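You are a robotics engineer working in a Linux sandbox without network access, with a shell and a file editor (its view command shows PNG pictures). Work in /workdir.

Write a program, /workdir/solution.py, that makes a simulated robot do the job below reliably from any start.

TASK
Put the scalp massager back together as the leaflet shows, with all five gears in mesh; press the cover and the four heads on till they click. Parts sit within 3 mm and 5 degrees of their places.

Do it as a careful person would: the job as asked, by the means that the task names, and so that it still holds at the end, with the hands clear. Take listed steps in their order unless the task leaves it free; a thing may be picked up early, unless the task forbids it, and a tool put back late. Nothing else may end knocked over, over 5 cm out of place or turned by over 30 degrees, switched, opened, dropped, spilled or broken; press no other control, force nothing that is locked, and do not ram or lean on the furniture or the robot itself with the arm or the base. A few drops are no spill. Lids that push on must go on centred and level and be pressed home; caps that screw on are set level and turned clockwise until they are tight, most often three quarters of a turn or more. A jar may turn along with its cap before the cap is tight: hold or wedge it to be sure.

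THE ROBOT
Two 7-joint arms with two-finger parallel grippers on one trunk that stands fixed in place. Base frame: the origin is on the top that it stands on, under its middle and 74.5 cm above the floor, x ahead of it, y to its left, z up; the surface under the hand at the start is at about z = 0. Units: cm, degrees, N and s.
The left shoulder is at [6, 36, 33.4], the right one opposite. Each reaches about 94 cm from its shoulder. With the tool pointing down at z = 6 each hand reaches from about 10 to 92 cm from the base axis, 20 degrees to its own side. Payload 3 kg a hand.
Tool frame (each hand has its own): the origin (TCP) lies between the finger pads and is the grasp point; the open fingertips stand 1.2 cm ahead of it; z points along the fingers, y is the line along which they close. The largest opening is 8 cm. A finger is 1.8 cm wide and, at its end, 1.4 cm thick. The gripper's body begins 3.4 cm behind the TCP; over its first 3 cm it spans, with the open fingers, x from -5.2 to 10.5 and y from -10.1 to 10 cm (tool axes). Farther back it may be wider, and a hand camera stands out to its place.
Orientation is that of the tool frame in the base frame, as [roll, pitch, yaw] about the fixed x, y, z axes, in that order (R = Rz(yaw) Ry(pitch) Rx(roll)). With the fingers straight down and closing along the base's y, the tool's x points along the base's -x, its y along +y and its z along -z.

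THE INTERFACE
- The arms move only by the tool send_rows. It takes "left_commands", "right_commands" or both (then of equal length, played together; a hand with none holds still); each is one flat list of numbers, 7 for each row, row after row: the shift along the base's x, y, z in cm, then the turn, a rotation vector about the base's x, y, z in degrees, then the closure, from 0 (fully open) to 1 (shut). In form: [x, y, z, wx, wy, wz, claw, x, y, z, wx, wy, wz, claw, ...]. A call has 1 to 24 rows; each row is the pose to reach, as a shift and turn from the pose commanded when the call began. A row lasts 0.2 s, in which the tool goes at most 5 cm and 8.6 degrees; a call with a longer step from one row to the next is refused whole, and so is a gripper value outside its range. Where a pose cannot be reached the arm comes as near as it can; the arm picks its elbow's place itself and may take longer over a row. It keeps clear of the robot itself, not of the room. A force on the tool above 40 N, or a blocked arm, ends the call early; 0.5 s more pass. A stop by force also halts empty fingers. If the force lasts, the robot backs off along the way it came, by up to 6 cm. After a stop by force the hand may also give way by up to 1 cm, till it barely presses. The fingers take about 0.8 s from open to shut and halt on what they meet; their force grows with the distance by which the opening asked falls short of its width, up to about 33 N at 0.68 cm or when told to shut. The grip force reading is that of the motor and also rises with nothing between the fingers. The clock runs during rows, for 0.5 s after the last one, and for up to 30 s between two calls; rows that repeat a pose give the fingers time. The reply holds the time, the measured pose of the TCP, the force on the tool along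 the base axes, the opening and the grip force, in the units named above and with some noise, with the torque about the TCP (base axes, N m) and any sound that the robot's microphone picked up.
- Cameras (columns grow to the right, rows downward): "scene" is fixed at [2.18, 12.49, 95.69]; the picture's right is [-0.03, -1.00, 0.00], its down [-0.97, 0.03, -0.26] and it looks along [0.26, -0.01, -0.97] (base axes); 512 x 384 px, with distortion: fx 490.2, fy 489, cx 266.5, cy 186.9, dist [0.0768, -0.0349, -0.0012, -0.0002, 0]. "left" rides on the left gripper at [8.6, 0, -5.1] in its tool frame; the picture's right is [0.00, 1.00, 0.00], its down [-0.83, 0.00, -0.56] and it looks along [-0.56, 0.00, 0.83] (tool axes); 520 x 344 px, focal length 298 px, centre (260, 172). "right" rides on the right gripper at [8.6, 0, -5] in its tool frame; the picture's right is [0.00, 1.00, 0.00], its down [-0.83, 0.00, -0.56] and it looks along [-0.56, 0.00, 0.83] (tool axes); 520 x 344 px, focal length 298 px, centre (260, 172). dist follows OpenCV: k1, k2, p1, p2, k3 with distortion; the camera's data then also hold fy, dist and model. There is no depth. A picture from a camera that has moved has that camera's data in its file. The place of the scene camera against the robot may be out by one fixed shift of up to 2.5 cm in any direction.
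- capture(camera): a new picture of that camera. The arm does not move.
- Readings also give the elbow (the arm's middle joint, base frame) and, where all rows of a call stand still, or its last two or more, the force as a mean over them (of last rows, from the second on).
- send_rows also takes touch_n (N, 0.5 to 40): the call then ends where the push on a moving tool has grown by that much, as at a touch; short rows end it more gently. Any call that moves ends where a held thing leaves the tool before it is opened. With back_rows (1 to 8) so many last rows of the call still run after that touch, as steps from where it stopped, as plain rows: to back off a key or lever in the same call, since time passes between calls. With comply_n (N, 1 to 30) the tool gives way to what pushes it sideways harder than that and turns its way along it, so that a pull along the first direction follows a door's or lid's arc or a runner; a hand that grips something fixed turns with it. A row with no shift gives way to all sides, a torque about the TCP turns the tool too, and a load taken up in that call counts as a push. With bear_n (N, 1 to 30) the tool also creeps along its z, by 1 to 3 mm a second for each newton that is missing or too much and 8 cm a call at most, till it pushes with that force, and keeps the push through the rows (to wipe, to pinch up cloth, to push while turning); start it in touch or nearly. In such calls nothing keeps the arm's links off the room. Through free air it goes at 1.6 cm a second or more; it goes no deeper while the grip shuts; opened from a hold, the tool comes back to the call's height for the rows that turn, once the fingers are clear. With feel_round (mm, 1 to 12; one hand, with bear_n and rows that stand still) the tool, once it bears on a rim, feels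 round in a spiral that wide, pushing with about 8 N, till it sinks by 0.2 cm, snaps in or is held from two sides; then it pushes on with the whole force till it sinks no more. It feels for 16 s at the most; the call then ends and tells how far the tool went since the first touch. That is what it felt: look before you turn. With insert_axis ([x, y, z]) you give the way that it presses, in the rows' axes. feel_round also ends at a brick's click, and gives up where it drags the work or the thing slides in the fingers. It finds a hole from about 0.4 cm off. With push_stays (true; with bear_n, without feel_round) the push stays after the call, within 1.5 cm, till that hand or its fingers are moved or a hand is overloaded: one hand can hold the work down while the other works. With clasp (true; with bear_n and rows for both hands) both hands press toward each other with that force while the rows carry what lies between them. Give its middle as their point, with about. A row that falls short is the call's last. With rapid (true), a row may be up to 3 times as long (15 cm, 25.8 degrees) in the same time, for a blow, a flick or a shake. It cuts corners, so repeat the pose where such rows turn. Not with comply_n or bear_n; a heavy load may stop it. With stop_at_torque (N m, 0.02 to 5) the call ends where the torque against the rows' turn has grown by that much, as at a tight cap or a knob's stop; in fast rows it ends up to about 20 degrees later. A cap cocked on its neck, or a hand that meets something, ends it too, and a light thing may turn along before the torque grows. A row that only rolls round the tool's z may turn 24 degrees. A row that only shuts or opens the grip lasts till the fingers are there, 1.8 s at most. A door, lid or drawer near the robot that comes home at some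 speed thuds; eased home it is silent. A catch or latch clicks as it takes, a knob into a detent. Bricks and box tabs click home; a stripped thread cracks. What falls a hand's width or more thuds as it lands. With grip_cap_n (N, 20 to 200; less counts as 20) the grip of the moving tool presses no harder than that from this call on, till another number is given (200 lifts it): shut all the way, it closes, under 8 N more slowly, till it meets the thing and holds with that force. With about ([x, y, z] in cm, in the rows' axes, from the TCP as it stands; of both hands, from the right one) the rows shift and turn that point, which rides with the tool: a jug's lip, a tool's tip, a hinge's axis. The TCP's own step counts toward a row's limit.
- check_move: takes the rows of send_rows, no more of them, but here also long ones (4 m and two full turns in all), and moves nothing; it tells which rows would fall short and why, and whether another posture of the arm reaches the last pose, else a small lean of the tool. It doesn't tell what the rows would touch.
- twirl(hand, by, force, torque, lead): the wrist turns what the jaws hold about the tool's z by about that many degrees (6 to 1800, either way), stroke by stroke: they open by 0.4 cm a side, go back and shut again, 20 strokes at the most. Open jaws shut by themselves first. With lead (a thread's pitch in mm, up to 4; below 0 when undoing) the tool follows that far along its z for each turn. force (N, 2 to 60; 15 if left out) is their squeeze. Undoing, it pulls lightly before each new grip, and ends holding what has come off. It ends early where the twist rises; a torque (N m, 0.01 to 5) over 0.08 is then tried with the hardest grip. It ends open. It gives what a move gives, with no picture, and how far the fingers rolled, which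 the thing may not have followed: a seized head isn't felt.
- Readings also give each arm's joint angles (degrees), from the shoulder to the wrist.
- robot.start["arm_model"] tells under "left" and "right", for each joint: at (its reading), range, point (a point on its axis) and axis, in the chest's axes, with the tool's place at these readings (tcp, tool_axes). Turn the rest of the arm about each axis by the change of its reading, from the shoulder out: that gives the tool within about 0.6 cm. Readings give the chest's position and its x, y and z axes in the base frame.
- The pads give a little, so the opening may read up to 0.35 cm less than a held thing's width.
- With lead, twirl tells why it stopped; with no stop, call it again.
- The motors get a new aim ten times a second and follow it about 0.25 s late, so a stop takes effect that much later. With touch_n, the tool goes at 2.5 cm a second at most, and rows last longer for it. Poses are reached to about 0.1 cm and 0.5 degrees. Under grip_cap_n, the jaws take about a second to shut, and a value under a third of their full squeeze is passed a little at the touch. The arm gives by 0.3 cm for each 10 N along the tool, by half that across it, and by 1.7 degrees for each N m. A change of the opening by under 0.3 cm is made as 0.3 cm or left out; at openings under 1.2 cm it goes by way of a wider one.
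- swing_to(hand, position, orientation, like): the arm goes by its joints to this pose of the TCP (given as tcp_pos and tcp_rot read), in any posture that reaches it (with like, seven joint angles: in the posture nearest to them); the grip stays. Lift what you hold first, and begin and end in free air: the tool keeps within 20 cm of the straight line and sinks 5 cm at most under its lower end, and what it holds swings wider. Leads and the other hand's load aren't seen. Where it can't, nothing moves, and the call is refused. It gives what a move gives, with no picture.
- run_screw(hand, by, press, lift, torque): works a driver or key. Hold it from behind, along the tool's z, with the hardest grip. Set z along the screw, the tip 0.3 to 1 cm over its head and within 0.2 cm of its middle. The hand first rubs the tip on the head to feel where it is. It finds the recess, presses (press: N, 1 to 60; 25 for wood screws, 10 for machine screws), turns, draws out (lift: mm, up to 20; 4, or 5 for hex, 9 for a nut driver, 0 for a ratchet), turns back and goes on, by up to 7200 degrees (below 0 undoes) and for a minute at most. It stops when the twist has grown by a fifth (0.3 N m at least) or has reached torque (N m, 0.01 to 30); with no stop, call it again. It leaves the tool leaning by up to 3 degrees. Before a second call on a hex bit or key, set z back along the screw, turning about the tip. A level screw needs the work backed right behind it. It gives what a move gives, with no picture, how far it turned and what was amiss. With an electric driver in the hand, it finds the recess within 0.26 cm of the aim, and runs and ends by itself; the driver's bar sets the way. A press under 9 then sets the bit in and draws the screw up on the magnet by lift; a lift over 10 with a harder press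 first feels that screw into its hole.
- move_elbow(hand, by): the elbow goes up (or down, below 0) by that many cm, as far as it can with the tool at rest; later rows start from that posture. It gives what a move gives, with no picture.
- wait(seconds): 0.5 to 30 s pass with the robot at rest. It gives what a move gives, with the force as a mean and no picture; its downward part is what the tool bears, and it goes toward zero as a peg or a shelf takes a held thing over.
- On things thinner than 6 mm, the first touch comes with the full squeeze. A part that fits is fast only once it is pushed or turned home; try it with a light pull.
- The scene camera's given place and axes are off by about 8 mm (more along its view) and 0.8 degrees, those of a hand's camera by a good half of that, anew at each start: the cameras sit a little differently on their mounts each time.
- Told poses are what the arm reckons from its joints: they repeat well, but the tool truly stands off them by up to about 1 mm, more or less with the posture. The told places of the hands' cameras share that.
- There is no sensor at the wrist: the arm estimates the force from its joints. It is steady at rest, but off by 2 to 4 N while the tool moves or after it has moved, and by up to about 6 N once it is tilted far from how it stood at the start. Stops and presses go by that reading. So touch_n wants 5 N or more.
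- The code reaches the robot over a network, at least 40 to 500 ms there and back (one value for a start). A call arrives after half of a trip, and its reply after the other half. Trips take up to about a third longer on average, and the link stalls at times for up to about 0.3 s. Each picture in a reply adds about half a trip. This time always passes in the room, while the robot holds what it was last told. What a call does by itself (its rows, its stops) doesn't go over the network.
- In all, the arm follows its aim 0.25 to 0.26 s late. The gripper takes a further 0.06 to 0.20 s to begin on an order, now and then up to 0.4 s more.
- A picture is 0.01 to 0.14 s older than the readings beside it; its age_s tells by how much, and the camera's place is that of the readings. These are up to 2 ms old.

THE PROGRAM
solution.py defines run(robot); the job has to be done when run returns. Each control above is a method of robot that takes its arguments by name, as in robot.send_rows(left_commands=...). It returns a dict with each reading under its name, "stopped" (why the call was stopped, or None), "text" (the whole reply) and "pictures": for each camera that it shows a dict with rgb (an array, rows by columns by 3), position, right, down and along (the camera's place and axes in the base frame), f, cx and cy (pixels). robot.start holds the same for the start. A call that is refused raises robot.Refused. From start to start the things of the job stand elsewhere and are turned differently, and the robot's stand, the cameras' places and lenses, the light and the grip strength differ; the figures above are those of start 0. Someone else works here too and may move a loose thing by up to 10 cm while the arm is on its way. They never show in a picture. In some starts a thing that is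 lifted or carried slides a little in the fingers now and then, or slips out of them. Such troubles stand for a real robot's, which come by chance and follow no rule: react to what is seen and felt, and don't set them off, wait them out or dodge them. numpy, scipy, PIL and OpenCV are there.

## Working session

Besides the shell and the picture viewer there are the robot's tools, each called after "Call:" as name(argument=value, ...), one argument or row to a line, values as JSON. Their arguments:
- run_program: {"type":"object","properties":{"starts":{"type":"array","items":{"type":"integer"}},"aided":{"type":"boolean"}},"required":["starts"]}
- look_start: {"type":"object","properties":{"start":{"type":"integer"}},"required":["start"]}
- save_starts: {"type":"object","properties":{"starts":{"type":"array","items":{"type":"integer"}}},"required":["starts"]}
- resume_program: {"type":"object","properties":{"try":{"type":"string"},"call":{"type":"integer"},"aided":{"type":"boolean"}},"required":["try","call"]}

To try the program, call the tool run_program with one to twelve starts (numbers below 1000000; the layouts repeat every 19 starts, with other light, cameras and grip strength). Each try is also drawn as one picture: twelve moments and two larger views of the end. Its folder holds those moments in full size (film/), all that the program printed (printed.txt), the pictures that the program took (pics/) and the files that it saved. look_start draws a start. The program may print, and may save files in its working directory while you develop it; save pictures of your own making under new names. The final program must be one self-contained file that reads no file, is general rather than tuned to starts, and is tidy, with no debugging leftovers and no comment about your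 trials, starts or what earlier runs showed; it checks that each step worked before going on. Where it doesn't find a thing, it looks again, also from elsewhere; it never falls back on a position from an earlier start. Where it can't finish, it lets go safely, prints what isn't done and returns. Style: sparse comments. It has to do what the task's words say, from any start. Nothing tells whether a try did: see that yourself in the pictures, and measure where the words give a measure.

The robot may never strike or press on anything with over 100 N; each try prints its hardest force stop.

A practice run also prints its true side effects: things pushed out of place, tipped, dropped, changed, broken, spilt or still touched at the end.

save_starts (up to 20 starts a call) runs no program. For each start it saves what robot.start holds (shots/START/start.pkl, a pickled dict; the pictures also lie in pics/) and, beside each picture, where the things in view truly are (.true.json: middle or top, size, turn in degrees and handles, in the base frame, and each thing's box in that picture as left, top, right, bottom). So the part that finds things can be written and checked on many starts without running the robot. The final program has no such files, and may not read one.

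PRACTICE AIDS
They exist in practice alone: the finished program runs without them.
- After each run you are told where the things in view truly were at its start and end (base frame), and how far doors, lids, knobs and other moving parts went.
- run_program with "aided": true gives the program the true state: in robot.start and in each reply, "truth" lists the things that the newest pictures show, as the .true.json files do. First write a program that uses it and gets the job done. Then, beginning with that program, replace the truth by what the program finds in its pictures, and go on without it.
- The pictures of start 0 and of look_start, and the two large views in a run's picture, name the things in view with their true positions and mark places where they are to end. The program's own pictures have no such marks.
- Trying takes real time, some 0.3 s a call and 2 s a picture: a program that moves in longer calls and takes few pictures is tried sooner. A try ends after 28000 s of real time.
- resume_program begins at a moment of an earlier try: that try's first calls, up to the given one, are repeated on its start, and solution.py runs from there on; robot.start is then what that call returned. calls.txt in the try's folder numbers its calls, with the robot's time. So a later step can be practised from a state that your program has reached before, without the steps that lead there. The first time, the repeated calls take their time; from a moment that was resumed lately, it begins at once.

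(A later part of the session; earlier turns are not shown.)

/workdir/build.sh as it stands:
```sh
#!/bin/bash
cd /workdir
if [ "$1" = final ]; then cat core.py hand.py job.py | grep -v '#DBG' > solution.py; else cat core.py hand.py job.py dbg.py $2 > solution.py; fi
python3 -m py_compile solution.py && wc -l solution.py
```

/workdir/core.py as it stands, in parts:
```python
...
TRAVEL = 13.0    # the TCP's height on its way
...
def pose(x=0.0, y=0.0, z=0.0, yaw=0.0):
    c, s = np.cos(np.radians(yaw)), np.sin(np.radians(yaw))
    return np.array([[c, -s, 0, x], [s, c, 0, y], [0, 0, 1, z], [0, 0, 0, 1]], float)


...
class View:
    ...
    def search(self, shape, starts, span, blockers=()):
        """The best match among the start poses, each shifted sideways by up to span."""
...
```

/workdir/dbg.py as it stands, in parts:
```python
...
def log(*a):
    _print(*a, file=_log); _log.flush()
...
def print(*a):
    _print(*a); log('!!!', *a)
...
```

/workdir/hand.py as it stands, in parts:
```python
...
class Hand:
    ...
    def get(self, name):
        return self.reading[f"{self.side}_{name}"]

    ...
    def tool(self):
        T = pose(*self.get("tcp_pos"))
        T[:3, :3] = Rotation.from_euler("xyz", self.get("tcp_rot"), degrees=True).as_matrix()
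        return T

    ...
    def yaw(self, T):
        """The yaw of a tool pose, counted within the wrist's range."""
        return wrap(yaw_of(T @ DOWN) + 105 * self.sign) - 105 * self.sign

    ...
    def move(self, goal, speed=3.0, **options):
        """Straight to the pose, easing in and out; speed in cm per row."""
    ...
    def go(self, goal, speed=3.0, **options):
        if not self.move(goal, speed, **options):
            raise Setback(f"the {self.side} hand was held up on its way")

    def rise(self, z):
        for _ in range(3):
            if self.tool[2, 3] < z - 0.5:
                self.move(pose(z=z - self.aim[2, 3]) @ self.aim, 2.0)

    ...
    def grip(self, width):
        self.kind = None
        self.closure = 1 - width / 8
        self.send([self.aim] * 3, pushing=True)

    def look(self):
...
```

```bash
cd /workdir && grep -v "      part" runs/031_start34/log.txt | tail -n 75 | cut -c1-190
```

```text
  [125 lookouts t=868.4]
survey [32.03 14.83  0.95  0.   -0.    0.21] leaflet [51.3  14.77  0.95  0.    0.    0.3 ] [('h', 24.9, -4.8)]
  [126 circle t=871.1]
  [127 circle t=875.9]
  [128 circle t=880.5]
   stray head [(array([30.63,  6.09,  0.84, -0.64,  0.09,  0.02]), 1, np.float64(0.39))] [(np.float64(0.39), 8), (np.float64(0.39), 8), (np.float64(0.38), 8)]
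   grasp right 206 1 gap 1.89 cost -1.46 w 2.62 yaw 90 lean 24 tier 0.25
head right [30.64  6.13  0.95 -0.    0.   -0.46] False
  [129 fetch t=916.9]
   found [30.64  6.1   0.95 -0.   -0.    0.08] 0.67 moved [-0.01 -0.03  0.    0.   -0.    0.54]
  [130 fetch t=921.7]
   found [30.65  5.98  0.95 -0.   -0.    0.1 ] 0.69 moved [ 0.01 -0.12 -0.    0.   -0.    0.02]
   set down [37.98 29.99  1.   -0.   -0.   30.83] tilt 0 lean 24 yaw 120 w 2.41
  [131 lookouts t=954.6]
   find_housing [32.03 14.85  0.95 -0.   -0.    0.15] 0.88
   housing [32.03 14.87  0.95  0.   -0.    0.1 ] 0.88
survey [32.03 14.87  0.95  0.   -0.    0.1 ] leaflet [51.3  14.77  0.95  0.    0.    0.3 ] [('h', 24.9, -4.8), ('h', 37.7, 30.1)]
   grasp right 10 1 gap 0.5 cost -1.12 w 2.62 yaw -15 lean 0 tier 0.08
head right [37.7  30.08  0.95 -0.   -0.   29.63] True
  [132 fetch t=958.7]
   found [37.72 30.15  0.95 -0.   -0.   30.62] 0.63 moved [ 0.05  0.05 -0.   -0.   -0.    0.99]
  [133 fetch t=963.3]
   found [37.71 30.17  0.95 -0.   -0.   31.16] 0.68 moved [ 0.    0.03 -0.   -0.    0.    0.55]
  [134 fetch t=967.4]
   held [ 0.   -0.07 -1.57 -0.   -0.   46.2 ] 0.6 w 2.51
  [135 hover t=973.0]
   held [ 0.   -0.07 -1.57 -0.   -0.   45.9 ] 0.7 w 2.51
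   housing [31.96 14.8   0.95  0.   -0.    0.68] 0.83
   hover 4.9 off [-0.01  0.06  0.02  0.17 -0.02 -0.99] gap 0.7
  [136 hover t=975.3]
   held [-0.   -0.08 -1.57 -0.   -0.   45.53] 0.62 w 2.51
   housing [31.99 14.82  0.95  0.    0.    0.38] 0.74
   hover 1.5 off [-0.11 -0.02  0.01  0.04  0.02 -0.01] gap 0.7
   down 1.1
   down 0.63
   > right 992.1 at [29.67 12.53  8.53] for [29.64 12.45  8.25] w 2.51 ['heard: snap']
   press [0.3 1.6 6.7] True [29.67 12.53  8.53]
  [137 insert t=997.7]
   housing [31.99 14.86  0.95  0.    0.    0.67] 0.85
   inspect [-0.02  0.    0.07 -0.72  1.14  0.47] 0.68 head 2
   grasp right 14 1 gap 4.9 cost -1.96 w 2.62 yaw 155 lean 0 tier 0.08
head right [24.85 -4.81  0.95 -0.   -0.   20.28] True
  [138 fetch t=1002.4]
   found [24.87 -4.85  0.95  0.    0.   20.7 ] 0.56 moved [ 0.01 -0.05 -0.    0.    0.    0.42]
  [139 fetch t=1007.1]
   found [24.93 -4.86  0.95 -0.   -0.   20.02] 0.65 moved [ 0.05 -0.03 -0.   -0.   -0.   -0.68]
  [140 fetch t=1011.5]
   held [  -0.1    -0.07   -1.57    0.     -0.   -134.64] 0.64 w 2.51
  [141 hover t=1017.2]
   held [  -0.1    -0.07   -1.57    0.     -0.   -134.48] 0.68 w 2.51
   housing [32.06 14.89  0.95  0.    0.    0.32] 0.89
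   hover 4.9 off [-0.11 -0.06 -0.03 -0.19  0.22  0.51] gap 0.7
  [142 hover t=1019.6]
   held [  -0.1    -0.07   -1.57    0.     -0.   -134.36] 0.65 w 2.51
   housing [32.04 14.87  0.95  0.    0.    0.2 ] 0.77
   hover 1.5 off [-0.04 -0.05 -0.01 -0.22  0.3   0.22] gap 0.7
   down 1.05
   down 0.71
   > right 1036.4 at [34.4  12.65  8.62] for [34.39 12.6   8.34] w 2.48 ['heard: snap']
   press [0.2 0.  6.6] True [34.4  12.65  8.62]
  [143 insert t=1042.0]
   housing [32.03 14.92  0.95  0.    0.    0.72] 0.84
   inspect [-0.03 -0.02  0.06 -0.28  0.29 19.34] 0.71 head 3
  [144 circle t=1048.1]
  [145 circle t=1052.7]
  [146 circle t=1057.4]
   housing [31.98 14.94  0.95  0.   -0.    0.6 ] 0.9
   housing [32.02 14.89  0.95  0.   -0.    0.13] 0.88
   housing [32.02 14.95  0.95  0.   -0.    0.16] 0.84
   inspect [-0.01 -0.03  0.08 -0.12  0.1   0.14] 0.88 cover 0
   inspect [-0.01 -0.01 -0.01 -0.37 -0.06 -0.19] 0.62 head 0
   inspect [-0.05 -0.02 -0.    0.28 -0.05 -0.3 ] 0.59 head 1
   inspect [-0.   -0.05 -0.01 -0.46  0.31  0.94] 0.54 head 2
   inspect [-0.02 -0.02 -0.01 -0.01  0.2  19.82] 0.6 head 3
!!! Not in place: head
```

```bash
cd /workdir && cat hand.py; sed -n 1,260p core.py
```

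```text
# ---------------------------------------------------------------- arms

class Setback(Exception):
    """A step that went wrong and may be tried again."""


class Hand:
    def __init__(self, robot, side):
        self.robot, self.side = robot, side
        self.sign = 1 if side == "left" else -1
        self.reading = robot.start
        self.mount = inv(self.tool) @ told_pose(robot.start["pictures"][side])
        self.correction = None
        self.aim = self.tool
        self.closure = 0.0
        self.kind = None      # what it holds
        self.held = None      # the pose of that in the tool's frame
        self.snapped = False

    def get(self, name):
        return self.reading[f"{self.side}_{name}"]

    @property
    def tool(self):
        T = pose(*self.get("tcp_pos"))
        T[:3, :3] = Rotation.from_euler("xyz", self.get("tcp_rot"), degrees=True).as_matrix()
        return T

    @property
    def width(self):
        return self.get("gripper_width")

    @property
    def force(self):
        return np.array(self.get("contact_force"), float)

    def yaw(self, T):
        """The yaw of a tool pose, counted within the wrist's range."""
        return wrap(yaw_of(T @ DOWN) + 105 * self.sign) - 105 * self.sign

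    def turns_to(self, T):
        return -35 < -self.sign * self.yaw(T) < 230

    def command(self, rows):
        return {f"{self.side}_commands": [float(v) for row in rows for v in (*row, self.closure)]}

    def line(self, start, goal, shares):
        """Poses between two, turning the way that the wrist can."""
        yaws = [self.yaw(T) for T in (start, goal)]
        ends = [[*T[:3, 3], a, *turn_of(pose(yaw=-a) @ T @ DOWN)] for a, T in zip(yaws, (start, goal))]
        return [pose(*x[:4]) @ rigid([0, 0, 0], x[4:]) @ DOWN for x in np.stack([1 - shares, shares], 1) @ ends]

    def route(self, goal):
        """Poses to pass on the way to the goal: the hand travels high and upright."""
        height = TRAVEL + (self.kind.radius if self.kind else 0)
        high = [pose(z=max(0, height + 0.08 * lean_of(T) - T[2, 3])) @ T for T in (self.aim, goal)]
        stops = [upright(T[:3, 3], self.yaw(T)) if lean_of(T) > 20 else T for T in high]
        return [T for T in stops if not any(np.allclose(T, end, atol=0.3) for end in (self.aim, goal))] + [goal]

    def reaches(self, goal, *further):
        stops = [self.aim, *self.route(goal), *further]
        rows = []
        for T in (T for leg in zip(stops, stops[1:]) for T in self.line(*leg, np.arange(1, 4) / 3)):
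            turn = turn_of(T @ inv(self.aim))
            ways = turn, turn - 360 * turn / (norm(turn) + 1e-9)
            swept = (self.yaw(T) - self.yaw(self.aim)) * UP
            rows.append((*(T[:3, 3] - self.aim[:3, 3]), *min(ways, key=lambda way: norm(way - swept))))
        return "short" not in self.robot.check_move(**self.command(rows))["text"]

    def send(self, poses, pushing=False, **options):
        """Runs the poses as rows; tells whether it came to the last one."""
        rows = [(*(T[:3, 3] - self.aim[:3, 3]), *turn_of(T @ inv(self.aim))) for T in poses]
        self.reading = self.robot.send_rows(**self.command(rows), **options)
        self.snapped |= any(sound in str(self.reading.get("heard")) for sound in ("snap", "click"))
        astray = "out of reach" in self.reading["text"] or (not pushing and distance(self.tool, poses[-1]) > 0.5)
        done = not (self.reading["stopped"] or astray)
        self.aim = poses[-1] if done else self.tool
        log_send(self, poses, options, done)  #DBG
        if self.kind and self.width < 0.25:
            name, self.kind = self.kind.name, None
            raise Setback(f"the {name} slipped out of the fingers")
        return done

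    def move(self, goal, speed=3.0, **options):
        """Straight to the pose, easing in and out; speed in cm per row."""
        fine = self.line(self.aim, goal, np.array([0, 0.01]))
        rows = 100 * max(distance(*fine) / speed, angle_between(*fine) / 7.5)
        weights = np.ones(int(np.ceil(rows)) + 1)
        weights[[0, -1]] = 0.5
        poses = self.line(self.aim, goal, np.append(np.cumsum(weights) / weights.sum(), 1))
        return all(self.send(call, **options) for call in np.array_split(np.array(poses), (len(poses) + 23) // 24))

    def go(self, goal, speed=3.0, **options):
        if not self.move(goal, speed, **options):
            raise Setback(f"the {self.side} hand was held up on its way")

    def rise(self, z):
        for _ in range(3):
            if self.tool[2, 3] < z - 0.5:
                self.move(pose(z=z - self.aim[2, 3]) @ self.aim, 2.0)

    def travel(self, goal):
        self.rise(TRAVEL)
        for T in self.route(goal):
            self.go(T)

    def visit(self, goal):
        """Goes to the pose if it can, and tells whether it did."""
        self.rise(TRAVEL)
        return self.reaches(goal) and all(self.move(T) for T in self.route(goal))

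    def swing_to(self, goal):
        """Gets the arm out of a posture from which no straight way leads on."""
        angles = Rotation.from_matrix(goal[:3, :3]).as_euler("xyz", degrees=True)
        self.reading = self.robot.swing_to(hand=self.side, position=goal[:3, 3].tolist(), orientation=angles.tolist(),
                                           like=list(self.robot.start[f"{self.side}_joint angles"]))
        self.aim = self.tool

    def grip(self, width):
        self.kind = None
        self.closure = 1 - width / 8
        self.send([self.aim] * 3, pushing=True)

    def look(self):
        picture = self.robot.capture(camera=self.side)["pictures"][self.side]
        view = View(picture, np.eye(4) if self.correction is None else self.correction)
        view.tool = view.told @ inv(self.mount)
        view.blockers = [(Shape(fingers(self.width)), view.tool)]
        log_view(self, view)  #DBG
        return view


"""Assembles the scalp massager: motor gear, four shaft gears, cover, four heads. Units: cm, degrees, N."""
from dataclasses import dataclass
from functools import cached_property, lru_cache
from itertools import islice, product

import cv2
import numpy as np
from scipy import fft
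from scipy.optimize import least_squares
from scipy.spatial import ConvexHull
from scipy.spatial.transform import Rotation

BOARD = 0.95     # top of the work board
RIM = 5.28       # heights over the housing's foot
FLOOR = 3.53
PIN_TIP = 4.64
PITCH = 3.25     # from the middle pin to the others
TRAVEL = 13.0    # the TCP's height on its way
MOST_LEAN = 48   # of the hand
LEVEL = (1, 1, 0, 0, 0, 10)   # freedom of a fit: shifts, then turns
FREE = (0.5, 0.5, 0.5, 10, 10, 10)
UP = np.array([0.0, 0.0, 1.0])
DOWN = np.diag([-1.0, 1.0, -1.0, 1.0])


# ---------------------------------------------------------------- poses

def pose(x=0.0, y=0.0, z=0.0, yaw=0.0):
    c, s = np.cos(np.radians(yaw)), np.sin(np.radians(yaw))
    return np.array([[c, -s, 0, x], [s, c, 0, y], [0, 0, 1, z], [0, 0, 0, 1]], float)


def rigid(shift, turn):
    T = pose(*shift)
    T[:3, :3] = Rotation.from_rotvec(turn, degrees=True).as_matrix()
    return T


def apply(T, points):
    return points @ T[:3, :3].T + T[:3, 3]


inv = np.linalg.inv
norm = np.linalg.norm


def yaw_of(T):
    return np.degrees(np.arctan2(T[1, 0] - T[0, 1], T[0, 0] + T[1, 1]))


def turn_of(T):
    return Rotation.from_matrix(T[:3, :3]).as_rotvec(degrees=True)


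def distance(A, B):
    return norm(A[:3, 3] - B[:3, 3])


def angle_between(A, B):
    return norm(turn_of(A @ inv(B)))


def tilt_of(T):
    return np.degrees(np.arccos(np.clip(T[2, 2], -1, 1)))


def azimuth_of(T):
    return np.degrees(np.arctan2(T[1, 2], T[0, 2]))


def lean_of(tool):
    return tilt_of(tool @ DOWN)


def wrap(angle, period=360):
    return (angle + period / 2) % period - period / 2


def unit(vector):
    return vector / norm(vector)


def swing(a, b, pivot=np.zeros(3)):
    """The shortest turn about the pivot that takes direction a to b."""
    axis = np.cross(a, b)
    return rigid(pivot, axis / (norm(axis) + 1e-12) * np.degrees(np.arctan2(norm(axis), np.dot(a, b)))) @ pose(*-pivot)


def heading(yaw):
    return pose(yaw=yaw)[:3, 0]


def pitched(angle):
    return rigid([0, 0, 0], [0, angle, 0])


def upright(position, yaw, lean=0):
    """Tool pose with the fingers down and the camera looking along yaw; a lean raises the camera's side."""
    return pose(*position, yaw) @ pitched(lean) @ DOWN


# ---------------------------------------------------------------- shapes

class Solid:
    """A convex body that knows its outline and what it hides."""

    def __init__(self, points):
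        hull = ConvexHull(points)
        faces = hull.equations
        self.planes = np.unique(faces.round(6), axis=0)
        edges = np.array([(corners[k - 1], corners[k - 2], i, j)
                          for i, (corners, beside) in enumerate(zip(hull.simplices, hull.neighbors))
                          for k, j in enumerate(beside) if i < j])
        self.ends = points[edges[:, :2]]
        self.faces = faces[edges[:, 2:]]
        self.sharp = (self.faces[:, 0, :3] * self.faces[:, 1, :3]).sum(1) < 0.2
        self.middle = points.mean(0)
        self.radius = norm(points - self.middle, axis=1).max()

    def outline(self, eye):
        front = self.faces @ np.append(eye, 1) > 0
        return self.ends[(front[:, 0] != front[:, 1]) | (front.all(1) & self.sharp)]

    def hides(self, points, eye, grow):
        rays = points - eye
        near = norm(np.cross(rays, self.middle - eye), axis=1) < (self.radius + 0.5) * norm(rays, axis=1)
        a = points[near] @ self.planes[:, :3].T + self.planes[:, 3] - grow
        b = self.planes @ np.append(eye, 1) - grow
        t = a / (a - b + 1e-12)
        enter = np.where((a > 0) & (b <= 0), t, 0).max(1)
        leave = np.where((a <= 0) & (b > 0), t, 1).min(1)
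        near[near] = (enter < leave) & ~((a > 0) & (b > 0)).any(1)
        return near


class Shape:
    """Convex bodies together with closed lines drawn on them."""

    def __init__(self, clouds, loops=()):
        self.clouds, self.loops = list(clouds), list(loops)
        self.solids = [Solid(c) for c in self.clouds]

    @cached_property
    def points(self):
        """Points all over its edges."""
        ends = np.vstack([solid.ends for solid in self.solids])
        points = np.vstack([ends[:, 0], ends[:, 1], ends.mean(1)])
        return points[np.unique((points / 0.25).round(), axis=0, return_index=True)[1]]

    def hides(self, points, eye, grow):
        hidden = np.zeros(len(points), bool)
        for solid in self.solids:
            hidden[~hidden] = solid.hides(points[~hidden], eye, grow)
        return hidden

    def gap(self, points):
        """How far the nearest point keeps from it; below zero inside."""
        return min((points @ s.planes[:, :3].T + s.planes[:, 3]).max(1).min(initial=9) for s in self.solids)

    def contour(self, eye, spacing):
        ends = np.vstack([s.outline(eye) for s in self.solids]
                         + [np.stack([p, np.roll(p, -1, 0)], 1) for p in self.loops])
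        along = ends[:, 1] - ends[:, 0]
        length = norm(along, axis=1)
        total = np.cumsum(length)
        at = np.arange(spacing / 2, total[-1], spacing)
        i = np.searchsorted(total, at)
        tangents = along[i] / length[i, None]
        points = ends[i, 1] - tangents * (total[i] - at)[:, None]
        seen = ~self.hides(points, eye, -0.01)
        return points[seen], tangents[seen]


def ring(radius, z, x=0.0, y=0.0, n=32, power=2):
    t = np.arange(n) * 2 * np.pi / n
    r = radius / (np.abs(np.cos(t)) ** power + np.abs(np.sin(t)) ** power) ** (1 / power)
    return np.stack([x + r * np.cos(t), y + r * np.sin(t), np.full(n, float(z))], 1)


def lathe(profile, **where):
    return np.vstack([ring(r, z, **where) for r, z in profile])


def around(points, n):
    return [apply(pose(yaw=360 * k / n), np.array(points, float)) for k in range(n)]


def box(xs, ys, zs):
    return np.array([[x, y, z] for x in xs for y in ys for z in zs], float)


CORNER = PITCH / np.sqrt(2)
TOOTH = np.vstack([box([x], [-w, w], [0.16, 0.49]) for x, w in ((1.2, 0.2), (1.55, 0.16), (1.8, 0.07))]
                  + [box([1.2, 1.7], [0], [0.03, 0.62])])
WHEEL = [lathe([(1.35, 0), (1.35, 0.65)])] + around(TOOTH, 12)
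STEM = [lathe([(0.65, 0.65), (0.65, 2.32), (0.57, 2.4)]), lathe([(0.4, 2.4), (0.4, 3.33), (0.28, 3.45)])]
PRONG = lathe([(0.41, 1.4), (0.325, 2.49), (0.28, 2.69), (0.163, 2.836), (0.03, 2.89)], x=0.8, n=20)
PLATE = np.vstack(around([[2.575, 2.575, z] + 2.5 * heading(a) for a in range(0, 91, 18) for z in (0, 0.32)], 4))
SHELL = lathe([(4.5, 0), (4.93, 0.65), (5.2, 5.18), (5.1, RIM)], n=80, power=4)
MOUTH = ring(4.7, RIM + 0.001, n=80, power=4)

MOTOR_GEAR = Shape(WHEEL + [lathe([(0.7, 0.65), (0.7, 1.55), (0.62, 1.63)])])
SHAFT_GEAR = Shape(WHEEL + STEM)
HEAD = Shape([lathe([(1.26, 0), (1.306, 0.05), (1.26, 1.4)])] + around(PRONG, 4))
COVER = Shape([PLATE, lathe([(0.94, 0.32), (0.94, 1.68), (0.82, 1.8)])], around(ring(0.75, 0.325, CORNER, CORNER), 4))
LID = Shape([c + [0, 0, RIM] for c in COVER.clouds], [c + [0, 0, RIM] for c in COVER.loops])
HOUSING = Shape([SHELL], [MOUTH])
CLOSED = Shape([SHELL, *LID.clouds], LID.loops)
OPENING = Shape([], [MOUTH])
WALLS = [np.vstack([ring(r, z, n=24, power=4)[[k - 1, k]] for r in (4.7, 5.2) for z in (0, RIM)]) for k in range(24)]
HOLLOW = Shape([*WALLS, lathe([(4.9, 0), (4.9, FLOOR - 0.25)], n=24, power=4)])

SIDES = np.vstack([ring(r, z, n=96, power=4) for r, z in ((5, 2), (5.1, 3), (5.15, 4), (5.2, 5.2), (4.7, RIM), (4.7, 4.4))])
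DECK = box(np.linspace(-4.2, 4.2, 22), np.linspace(-4.2, 4.2, 22), [0])
PINS = np.vstack([ring(0.3, PIN_TIP, n=6), *around(ring(0.3, PIN_TIP, CORNER, CORNER, 6), 4)])

PALM = [box([-3, 3], [-10, 10], [-3.4, -12]), box([-5.2, 10.5], [-2.5, 2.5], [-3.4, -12])]
WRIST = lathe([(7, -12), (7, -20), (7, -30)], n=8)


def fingers(width):
    half = width / 2
    tip = box([-0.9, 0.9], [half, half + 1.4], [-0.8, 1.2])
    root = np.vstack([box([-0.9, 0.9], [half + 0.5, half + 1.4], [-0.8]), box([-1.1, 1.1], [half + 1.2, half + 2.8], [-3.4])])
    return around(tip, 2) + around(root, 2)


@lru_cache
def gripper(width):
    return Shape(fingers(width) + PALM)


@dataclass(frozen=True, eq=False)
class Kind:
    name: str
    shape: Shape
    colour: str
    match: float        # least score of a sighting
    period: float       # its symmetry about its axis
    radius: float
    height: float
    holds: tuple = ()   # heights on its axis where the fingers can take it, with its width there
    grasp: float = 0    # height of the TCP over its foot when it is taken to be fitted
    entry: float = 0    # how far over its seat it meets its pin or peg
    sighting: float = 0  # how far over its seat it is lined up by sight
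    catch: float = 0    # how far over its seat its catch begins
    topples: float = 90  # let go with more tilt than this, it falls over
    lying: float = 90   # its tilt then

    @property
    def width(self):
        return self.holds[0][1]


BODY = Kind("housing", HOUSING, "teal", 0.5, 90, 6.0, RIM)
MOTOR = Kind("motor gear", MOTOR_GEAR, "yellow", 0.22, 30, 1.8, 1.63, ((1.3, 1.4), (0.33, 3.6)),
             grasp=2.03, entry=1.11, sighting=1.5, topples=75, lying=136)
SHAFT = Kind("shaft gear", SHAFT_GEAR, "white", 0.22, 30, 1.8, 3.45, ((1.75, 1.3), (2.3, 1.3), (3.3, 0.8), (0.33, 3.6)),
             grasp=2.55, entry=1.11, sighting=1.5, topples=63, lying=116.5)
TOP = Kind("cover", COVER, "white", 0.55, 90, 6.0, 1.8, ((1.4, 1.88),), grasp=1.72, entry=1.72, sighting=3.8, catch=0.2)
```

```bash
cd /workdir && grep -n "inspect\|down \|press\|INJ\|Trying" runs/031_start34/log.txt | cut -c1-150; sed -n 260,275p core.py
```

```text
28:!!! Trying again: INJECTED motor gear 0 at 7.3.
58:   inspect [-0.38 -0.4  -0.04 -0.55 -0.91  2.95] 0.01 motor gear 0
74:   down 0.99
75:   down 0.12
78:   inspect [ 0.    0.06 -0.04  0.15 -0.35 -0.1 ] 0.46 motor gear 0
95:   down 0.91
96:   down 0.09
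99:   inspect [ 0.01  0.05 -0.02 -0.25  0.32 -1.75] 0.52 shaft gear 0
120:   down 0.06
123:   inspect [-0.02  0.03  0.04 -0.29  0.11 -2.5 ] 0.54 shaft gear 1
140:   down 0.99
141:   down 0.09
144:   inspect [ 0.04  0.08 -0.04  0.15 -0.13 -1.81] 0.58 shaft gear 2
153:!!! Trying again: INJECTED shaft gear 4 at 0.0.
175:   inspect [ 0.04 -0.03  0.05 -0.97 -0.19 -5.01] 0.52 motor gear 0
176:   inspect [-0.    0.03  0.06 -0.14  0.12 -0.46] 0.53 shaft gear 0
177:   inspect [ 0.    0.02  0.09 -0.34 -0.06 -2.94] 0.52 shaft gear 1
178:   inspect [ 0.02  0.03  0.1  -0.18  0.   -1.47] 0.53 shaft gear 2
179:   inspect [0.03 0.04 0.07 0.11 0.22 8.84] 0.54 shaft gear 3
186:   inspect [ 0.03 -0.02  0.04 -0.53 -0.44  4.02] 0.53 motor gear 0
187:   inspect [-0.01  0.02  0.04  0.07  0.46 -0.71] 0.53 shaft gear 0
188:   inspect [-0.01  0.02  0.04 -0.72 -0.44 -2.63] 0.54 shaft gear 1
189:   inspect [-0.    0.01  0.05 -0.31 -0.21 -1.68] 0.54 shaft gear 2
190:   inspect [0.02 0.02 0.06 0.3  0.3  9.27] 0.54 shaft gear 3
199:!!! Trying again: INJECTED cover 5 at 8.7.
235:   set down [ 37.   35.    1.    0.    0.  -50.1] tilt 0 lean 12 yaw 150 w 1.72
251:   inspect [ 0.02 -0.01  0.02 -0.37 -0.88  4.25] 0.53 motor gear 0
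252:   inspect [-0.02  0.02  0.03 -0.24 -0.08 -0.63] 0.54 shaft gear 0
253:   inspect [-0.03  0.02  0.04 -0.32 -0.05 -2.71] 0.54 shaft gear 1
254:   inspect [-0.02  0.02  0.04 -0.27 -0.1  -1.23] 0.55 shaft gear 2
255:   inspect [0.01 0.02 0.04 0.06 0.43 9.01] 0.55 shaft gear 3
272:   down 0.24
274:   press [-3.4 -5.  18.3] True [31.92 14.86  8.01]
277:   inspect [-0.05 -0.03  0.1   0.06  0.1  -0.01] 0.85 cover 0
294:   down 0.79
296:   press [0.9 1.4 6.9] True [34.2  17.11  8.5 ]
299:   inspect [-0.02 -0.02  0.04 -1.22 -0.12 -0.43] 0.71 head 0
308:!!! Trying again: INJECTED head 7 at 5.5.
341:   set down [  37.9    30.38    3.18 -123.89   32.99  -52.57] tilt 120 lean 36 yaw 210 w 1.85
379:   set down [38.07 30.45  1.93 -0.13 49.99 56.57] tilt 48 lean 36 yaw 210 w 1.85
419:   down 0.82
421:   press [ 0.7 -0.6  6.7] True [29.8  17.1   8.62]
424:   inspect [-0.04  0.    0.05 -0.67 -0.71 -0.71] 0.71 head 1
433:!!! Trying again: INJECTED head 8 at 5.0.
467:   set down [37.98 29.99  1.   -0.   -0.   30.83] tilt 0 lean 24 yaw 120 w 2.41
491:   down 1.1
492:   down 0.63
494:   press [0.3 1.6 6.7] True [29.67 12.53  8.53]
497:   inspect [-0.02  0.    0.07 -0.72  1.14  0.47] 0.68 head 2
514:   down 1.05
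515:   down 0.71
517:   press [0.2 0.  6.6] True [34.4  12.65  8.62]
520:   inspect [-0.03 -0.02  0.06 -0.28  0.29 19.34] 0.71 head 3
527:   inspect [-0.01 -0.03  0.08 -0.12  0.1   0.14] 0.88 cover 0
528:   inspect [-0.01 -0.01 -0.01 -0.37 -0.06 -0.19] 0.62 head 0
529:   inspect [-0.05 -0.02 -0.    0.28 -0.05 -0.3 ] 0.59 head 1
530:   inspect [-0.   -0.05 -0.01 -0.46  0.31  0.94] 0.54 head 2
531:   inspect [-0.02 -0.02 -0.01 -0.01  0.2  19.82] 0.6 head 3
TOP = Kind("cover", COVER, "white", 0.55, 90, 6.0, 1.8, ((1.4, 1.88),), grasp=1.72, entry=1.72, sighting=3.8, catch=0.2)
PRONGS = Kind("head", HEAD, "pink", 0.35, 90, 1.35, 2.89, ((0.9, 2.62), (1.5, 2.62), (2.3, 2.35)),
              grasp=1.6, entry=1.07, sighting=1.5, catch=0.6, topples=43)


# ---------------------------------------------------------------- pictures

def sample(image, uv, method=cv2.INTER_LINEAR):
    uv = uv.astype(np.float32)
    return cv2.remap(image, uv[..., 0], uv[..., 1], method, borderMode=cv2.BORDER_CONSTANT)


def doubled(normals):
    """Directions with their angles doubled, so that opposite ones are alike."""
    return np.stack([normals[:, 0] ** 2 - normals[:, 1] ** 2, 2 * normals[:, 0] * normals[:, 1]], 1)
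```

```bash
cd /workdir && cat sh2.py; cat ev.py; cat dbg.py; cat inj.py; ls start0/pics; grep -h "down " runs/029*/log.txt | awk '{print $2}' | tr '\n' ' '
```

```text
import sys,glob,pickle,cv2,numpy as np
cols=int(sys.argv[1]); ims=[]
for a in sys.argv[2:]:
    d,i=a.split(':')
    f=glob.glob(f'runs/{d}/{int(i):03d}_*.pkl')[0]; r=pickle.load(open(f,'rb')); im=np.ascontiguousarray(r['rgb'][::-1,::-1])
    cv2.putText(im,d+' '+f.split('/')[-1],(3,14),0,.5,(255,255,0),1); ims.append(im)
while len(ims)%cols: ims.append(ims[0]*0)
cv2.imwrite('pics/v1.png',np.vstack([np.hstack(ims[i:i+cols]) for i in range(0,len(ims),cols)])[...,::-1])
import sys,re,glob
# recovery events of a run, compact
for f in sorted(glob.glob(f'runs/{sys.argv[1]}*/log.txt')):
    L=[re.sub(' +',' ',l.strip()).replace('[ ','[').replace('array','').replace('np.float64','') for l in open(f)]; print('==',f.split('/')[1]); pic=''; odd=False
    for i,t in enumerate(L):
        if t.startswith('['): pic=t.split()[0][1:]; continue
        m=re.match(r'(motor gear|shaft gear|cover|head) (right|left)',t)
        if t.startswith('!!!'): print(pic,t[4:].replace('Trying again: ','! '),'<-',L[i-1][:90] if 'INJ' not in t and 'assembled' not in t else ''); odd=True
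        elif t.startswith('stray'): print(pic,' ',t.split(')] [')[0][:130])
        elif t.startswith('set down'): print(pic,' ',re.sub(r'\.\d+','',t))
        elif t.startswith('grasp') and (odd or L[i+1].endswith('False')): print(pic,' ',t,'|',re.sub(r'\.\d+','',L[i+1])[:60]); odd=odd and not L[i+1].endswith('True')
        elif t.startswith('>') and 'snap' not in t and 'left the tool' not in t: print(pic,' ',t[:170])


import pickle, sys
np.set_printoptions(suppress=True, linewidth=220, precision=2)
_log = open('log.txt', 'w'); _n = [0, 0]
def vec(T): return np.round(np.r_[T[:3, 3], turn_of(T)], 2)
def log(*a):
    _print(*a, file=_log); _log.flush()
_print = print
def print(*a):
    _print(*a); log('!!!', *a)
def log_send(h, poses, options, done):
    odd = [l[:130] for l in h.reading['text'].split('\n') if l.startswith(('heard', 'stopped')) or 'out of reach' in l]
    odd = [l for l in odd if 'as much as was asked' not in l]
    if odd or (not done and 'pushing' not in options and 'touch_n' not in options) or (not done and options.get('touch_n') == 8):
        log('   >', h.side, h.reading['clock'], 'at', h.tool[:3, 3], 'for', poses[-1][:3, 3], 'w', h.width, odd)
def log_view(h, v):
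    _n[0] += 1; tag = sys._getframe(2).f_code.co_name
    pickle.dump(dict(rgb=v.rgb, told=v.told, tool=v.tool, C=np.eye(4) if h.correction is None else h.correction, w=h.width,
                     kind=h.kind and h.kind.name, held=h.held), open(f'{_n[0]:03d}_{tag}.pkl', 'wb'))
    v.n = _n[0]
    log(f'  [{_n[0]} {tag} t={h.reading["clock"]}]')
def log_stray(b, views, kind, place):
    pickle.dump(dict(H=b.housing, leaflet=b.leaflet, fitted={STEPS.index(k): v for k, v in b.fitted.items()}, loose=[(k.name, T) for k, T in b.loose], phase=b.phase,
                     views=[v.n for v in views], kind=kind.name, place=place), open(f'stray_{_n[0]:03d}_{len(b.loose)}_{views[0].n}.pkl', 'wb'))

_insert = Job.insert
_st = {}
def insert(self, step):
    hand = self.hand
    if not _st:
        r = np.random.default_rng(int(np.asarray(hand.robot.start['pictures']['scene']['rgb'], np.int64).sum()) + SEED)
        _st.update(rng=r, todo={int(r.choice(g)) for g in GROUPS})
    i, r = STEPS.index(step), _st['rng']
    if i >= STOP and not _st['todo']:
        for s in self.bench.todo: self.bench.fitted[s] = pose()
        raise SystemExit
    if i not in _st['todo']:
        return _insert(self, step)
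    _st['todo'].remove(i)
    kind, seat = step[0], self.bench.seat(*step)
    if MODE == 'board':
        hand.rise(TRAVEL + 2)
        for _ in range(30):
            spots = self.free_spots(kind); spot = spots[r.integers(len(spots))]
            goal = upright([*spot, 7.5], -hand.sign * r.uniform(170, 230), 82)
            if hand.reaches(goal) and self.bench.clearance(goal, 4, self.bench.obstacles()) > .5: break
        hand.travel(goal)
        _st['scramble'] = True
        cmd = [float(v) for j in range(4) for v in (0, 0, 0, 0, 0, 0, 0.3)]
        hand.reading = hand.robot.send_rows(**{hand.side + '_commands': cmd})
        hand.aim, hand.kind, hand.closure = hand.tool, None, 1 - (hand.width + 1) / 8
        raise Setback(f'INJECTED {kind.name} {i} on board')
    goal = self.over_seat(seat, kind.height + 2)
    hand.rise(goal[2, 3])
    d = max(0, r.uniform(-2, 9))
    way = unit(goal[:3, 3] - hand.aim[:3, 3])
    if d == 0:
        goal = self.over_seat(seat, r.uniform(kind.entry + .3, kind.height + 2))
        hand.go(goal, 2.5); rows = [goal] * 3; k = 0
    else:
        hand.go(pose(*-(d + 3) * way) @ goal, 2.5)
        rows = [pose(*-x * way) @ goal for x in [*np.arange(d + 2, 0, -2.2), 0, 0]]; k = 1
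    cmd = [float(v) for j, T in enumerate(rows) for v in (*(T - hand.aim)[:3, 3], 0, 0, 0, 1 if j < k else 1 - (hand.width + 1) / 8)]
    hand.reading = hand.robot.send_rows(**{hand.side + '_commands': cmd})
    hand.aim, hand.kind, hand.closure = hand.tool, None, 1 - (hand.width + 1) / 8
    raise Setback(f'INJECTED {kind.name} {i} at {d:.1f}')
Job.insert = insert
_rest = Job.rest
def rest(self, opening):
    hand, r = self.hand, _st.get('rng')
    if _st.pop('scramble', False) and lean_of(hand.held) > hand.kind.topples + 8:
        plain = on_board(hand.kind, DOWN @ hand.held) @ DOWN
        for _ in range(60):
            spot = np.array(self.bench.spots)[r.integers(len(self.bench.spots))] + r.uniform(-4, 4, 2)
            tool = pose(*spot, 0, -hand.sign * r.uniform(-30, 228)) @ plain
            far = all(norm(spot - T[:2, 3]) > k.radius + 3 for k, T in [(BODY, self.bench.housing), *self.bench.loose])
            if far and self.bench.clearance(tool, opening, self.bench.obstacles()) > .3 and hand.reaches(standoff(tool), tool):
                log('!!! SCRAMBLED'); return tool
    return _rest(self, opening)
Job.rest = rest
_run = run
def run(robot):
    try: _run(robot)
    except SystemExit: print('assembled up to stop')
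000_left.json
000_left.png
000_right.json
000_right.png
000_scene.json
000_scene.png
1.03 0.18 0.0 0.06 0.92 0.05 0.98 0.07 0.17 0.89 0.6 0.85 0.6 0.99 0.56 1.0 0.53 1.1 0.19 1.01 0.11 0.97 0.09 1.01 0.11 0.95 0.05 0.17 1.09 0.65 0.83 0.56 0.92 0.56 0.84 0.66 1.03 0.12 0.06 0.06 1.01 0.05 0.97 0.08 0.22 0.81 0.89 0.63 0.78 0.96 0.65 0.02 0.97 0.06 0.93 -0.0 0.94 0.07 0.95 0.04 0.25 0.86 0.53 0.95 0.64 0.85 0.57 1.01 0.64 0.08 0.02 0.07 0.95 0.04 1.03 0.15 0.21 1.08 0.65 0.74 1.02 0.59 0.8 0.01 0.02 0.04 1.02 0.07 0.05 0.17 0.84 0.55 0.96 0.57 0.85 0.58 0.71 0.01 0.08 0.04 0.06 0.03 0.19 0.83 0.58 0.69 0.6 0.73 0.09 0.94 0.09 0.07 0.94 0.08 0.97 0.1 0.25 0.77 1.03 0.59 0.83 0.51 1.15 0.77 0.95 0.03 1.0 0.08 0.94 -0.01 0.07 -0.01 0.23 0.72 0.72 0.84 0.55 1.04 0.57 1.02 0.06 0.07 1.0 0.05 0.05 0.11 0.21 0.88 0.58 0.73 1.11 0.64 1.1 0.66 
```

```bash
cd /workdir && python3 sh2.py 2 031_start34:140 031_start34:141 031_start34:142 031_start34:143 && grep -n "" runs/031_start34/calls.txt | tail -n 42 | cut -c1-170
```

```text
664:664 994.6 s send_rows
665:665 996.0 s send_rows
666:666 997.7 s send_rows
667:667 997.8 s capture
668:668 998.4 s check_move
669:669 1002.4 s send_rows
670:670 1002.6 s capture
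671:671 1007.1 s send_rows
672:672 1007.3 s capture
673:673 1009.8 s send_rows
674:674 1011.5 s send_rows
675:675 1011.6 s capture
676:676 1014.6 s send_rows
677:677 1017.2 s send_rows
678:678 1017.4 s capture
679:679 1019.6 s send_rows
680:680 1019.8 s capture
681:681 1021.8 s send_rows
682:682 1023.5 s send_rows
683:683 1028.6 s send_rows
684:684 1030.1 s send_rows
685:685 1031.3 s send_rows
686:686 1032.6 s send_rows
687:687 1033.8 s send_rows
688:688 1035.1 s send_rows
689:689 1036.4 s send_rows
690:690 1037.6 s send_rows
691:691 1038.9 s send_rows
692:692 1040.3 s send_rows
693:693 1042.0 s send_rows
694:694 1042.1 s capture
695:695 1042.7 s check_move
696:696 1048.1 s send_rows
697:697 1048.2 s capture
698:698 1048.5 s check_move
699:699 1052.7 s send_rows
700:700 1052.9 s capture
701:701 1053.1 s check_move
702:702 1057.4 s send_rows
703:703 1057.5 s capture
704:704 1064.2 s send_rows
705:705 1067.9 s send_rows
```

View /workdir/pics/v1.png

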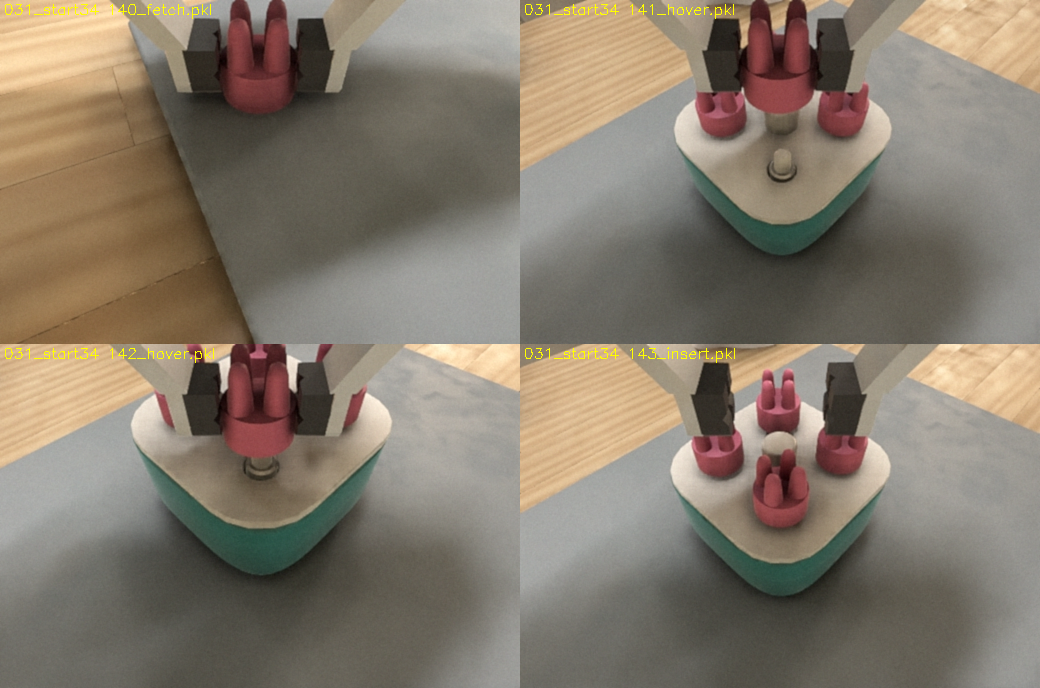

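```bash
cd /workdir && cat > x.py <<'E'
def run(robot):
    h = Hand(robot, "right")
    print(h.tool[:3, 3], h.yaw(h.tool), h.width)
    h.closure = 1 - h.width / 8
    top = h.aim
    h.go(pose(z=7.95 - h.aim[2, 3]) @ h.aim, 1.0)
    h.grip(0)
    print('w', h.width, h.force)
    for a in (-5, -5, -5, -5):
        h.move(pose(*h.aim[:3, 3]) @ pose(yaw=a) @ pose(*-h.aim[:3, 3]) @ h.aim)
        print(h.yaw(h.tool), h.force, h.get('torque'))
    h.look()
    h.grip(3.2)
    h.rise(TRAVEL)
    h.go(top)
    h.look()
E
./build.sh dev x.py
```

```text
1418 solution.py
```

Call:
resume_program(
  try="031_start34",
  call=694,
)

```text
start 34: the program ran to its end; ended at 1056 s after 11 calls; force stops 0; side effects: none; picture: runs/032_start34/film.png
truly, at the start (base frame, cm): scalp massager middle [31.8, 14.8, 3.6], turned -90.0 degrees; motor gear middle [25.8, 26.2, 1.7], turned -83.0 degrees; shaft gear middle [33.8, 27.3, 2.7], turned -90.0 degrees; shaft gear middle [33.8, 34.8, 2.7], turned -79.0 degrees; shaft gear middle [41.3, 27.3, 2.7], turned -68.0 degrees; shaft gear middle [41.3, 34.8, 2.7], turned -57.0 degrees; gear cover middle [42.4, -1.2, 1.8], turned -86.0 degrees; massage head middle [24.9, 2.2, 2.3], turned -90.0 degrees; massage head middle [24.9, -4.8, 2.3], turned -70.0 degrees; massage head middle [31.9, 2.3, 2.3], turned -50.0 degrees; massage head middle [31.9, -4.7, 2.3], turned -30.0 degrees; leaflet middle [60.7, 14.9, 14.2], turned -90.0 degrees; work board middle [44.3, 14.8, 0.5], turned -90.0 degrees
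truly, at the end (base frame, cm): scalp massager middle [32.1, 15.0, 3.6], turned -90.0 degrees; shaft gear middle [29.7, 17.3, 6.3], turned -34.0 degrees; shaft gear middle [34.4, 12.7, 6.3], turned -76.0 degrees; gear cover middle [32.1, 15.0, 7.2], turned -90.0 degrees; massage head middle [29.7, 17.3, 8.4], turned 178.0 degrees; massage head middle [34.4, 12.7, 8.4], turned -89.0 degrees; massage head middle [34.3, 17.3, 8.4], turned -95.0 degrees; massage head middle [29.8, 12.7, 8.4], turned 91.0 degrees; work board middle [44.3, 14.8, 0.5], turned -90.0 degrees; leaflet middle [60.7, 14.9, 14.2], turned -90.0 degrees
[34.34 12.61 12.97] 134.30052360050348 3.17
w 2.51 [-1.4  0.1  1. ]
129.60026180005238 [-2.   0.5  0.7] [-0.18, -0.12, 0.03]
124.70026180005237 [-0.6  1.  -0.2] [-0.31, -0.1, 0.03]
119.70026180005237 [-0.7  0.9  0. ] [-0.28, 0.04, 0.02]
114.70026180005237 [-1.3  0.9  0.5] [-0.18, -0.17, 0.17]
```

```bash
cd /workdir && python3 - <<'E'
import glob,re,collections
c=collections.Counter(); turns=[]
for f in sorted(glob.glob('runs/02[4-9]*/log.txt')+glob.glob('runs/03[01]*/log.txt')):
    L=[l.strip() for l in open(f)]
    for i,l in enumerate(L):
        if 'snap' in l and l.startswith('>'):
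            nxt=L[i+1].split()[0]
            j=i
            while j<len(L) and not L[j].startswith('inspect'): j+=1
            if j==len(L): continue
            k=i; nd=0
            while not L[k].startswith('hover'):
                nd+=L[k].startswith('down'); k-=1
            v=[float(x) for x in re.search(r'\[(.*)\]',L[j]).group(1).split()]
            kind=L[j].split()[-2]
            c[kind,nxt,nd]+=1; turns.append((kind,nd,v[5]))
print(sorted(c.items()))
import numpy as np
for kind in('head','cover'):
  for nd in (0,1,2,3,4):
    t=np.array([x[2] for x in turns if x[0]==kind and x[1]==nd])
    if len(t): print(kind,nd,len(t),t.std().round(2),np.sort(np.abs(t))[-6:])
E
```

```text
[(('cover', 'press', 1), 25), (('cover', 'press', 2), 1), (('head', 'press', 1), 33), (('head', 'press', 2), 55)]
head 1 33 0.76 [0.72 0.85 0.86 1.21 1.6  3.06]
head 2 55 2.8 [ 1.4   1.45  1.94  2.08  5.   19.34]
cover 1 25 0.13 [0.17 0.19 0.19 0.22 0.27 0.34]
cover 2 1 0.0 [0.15]
```

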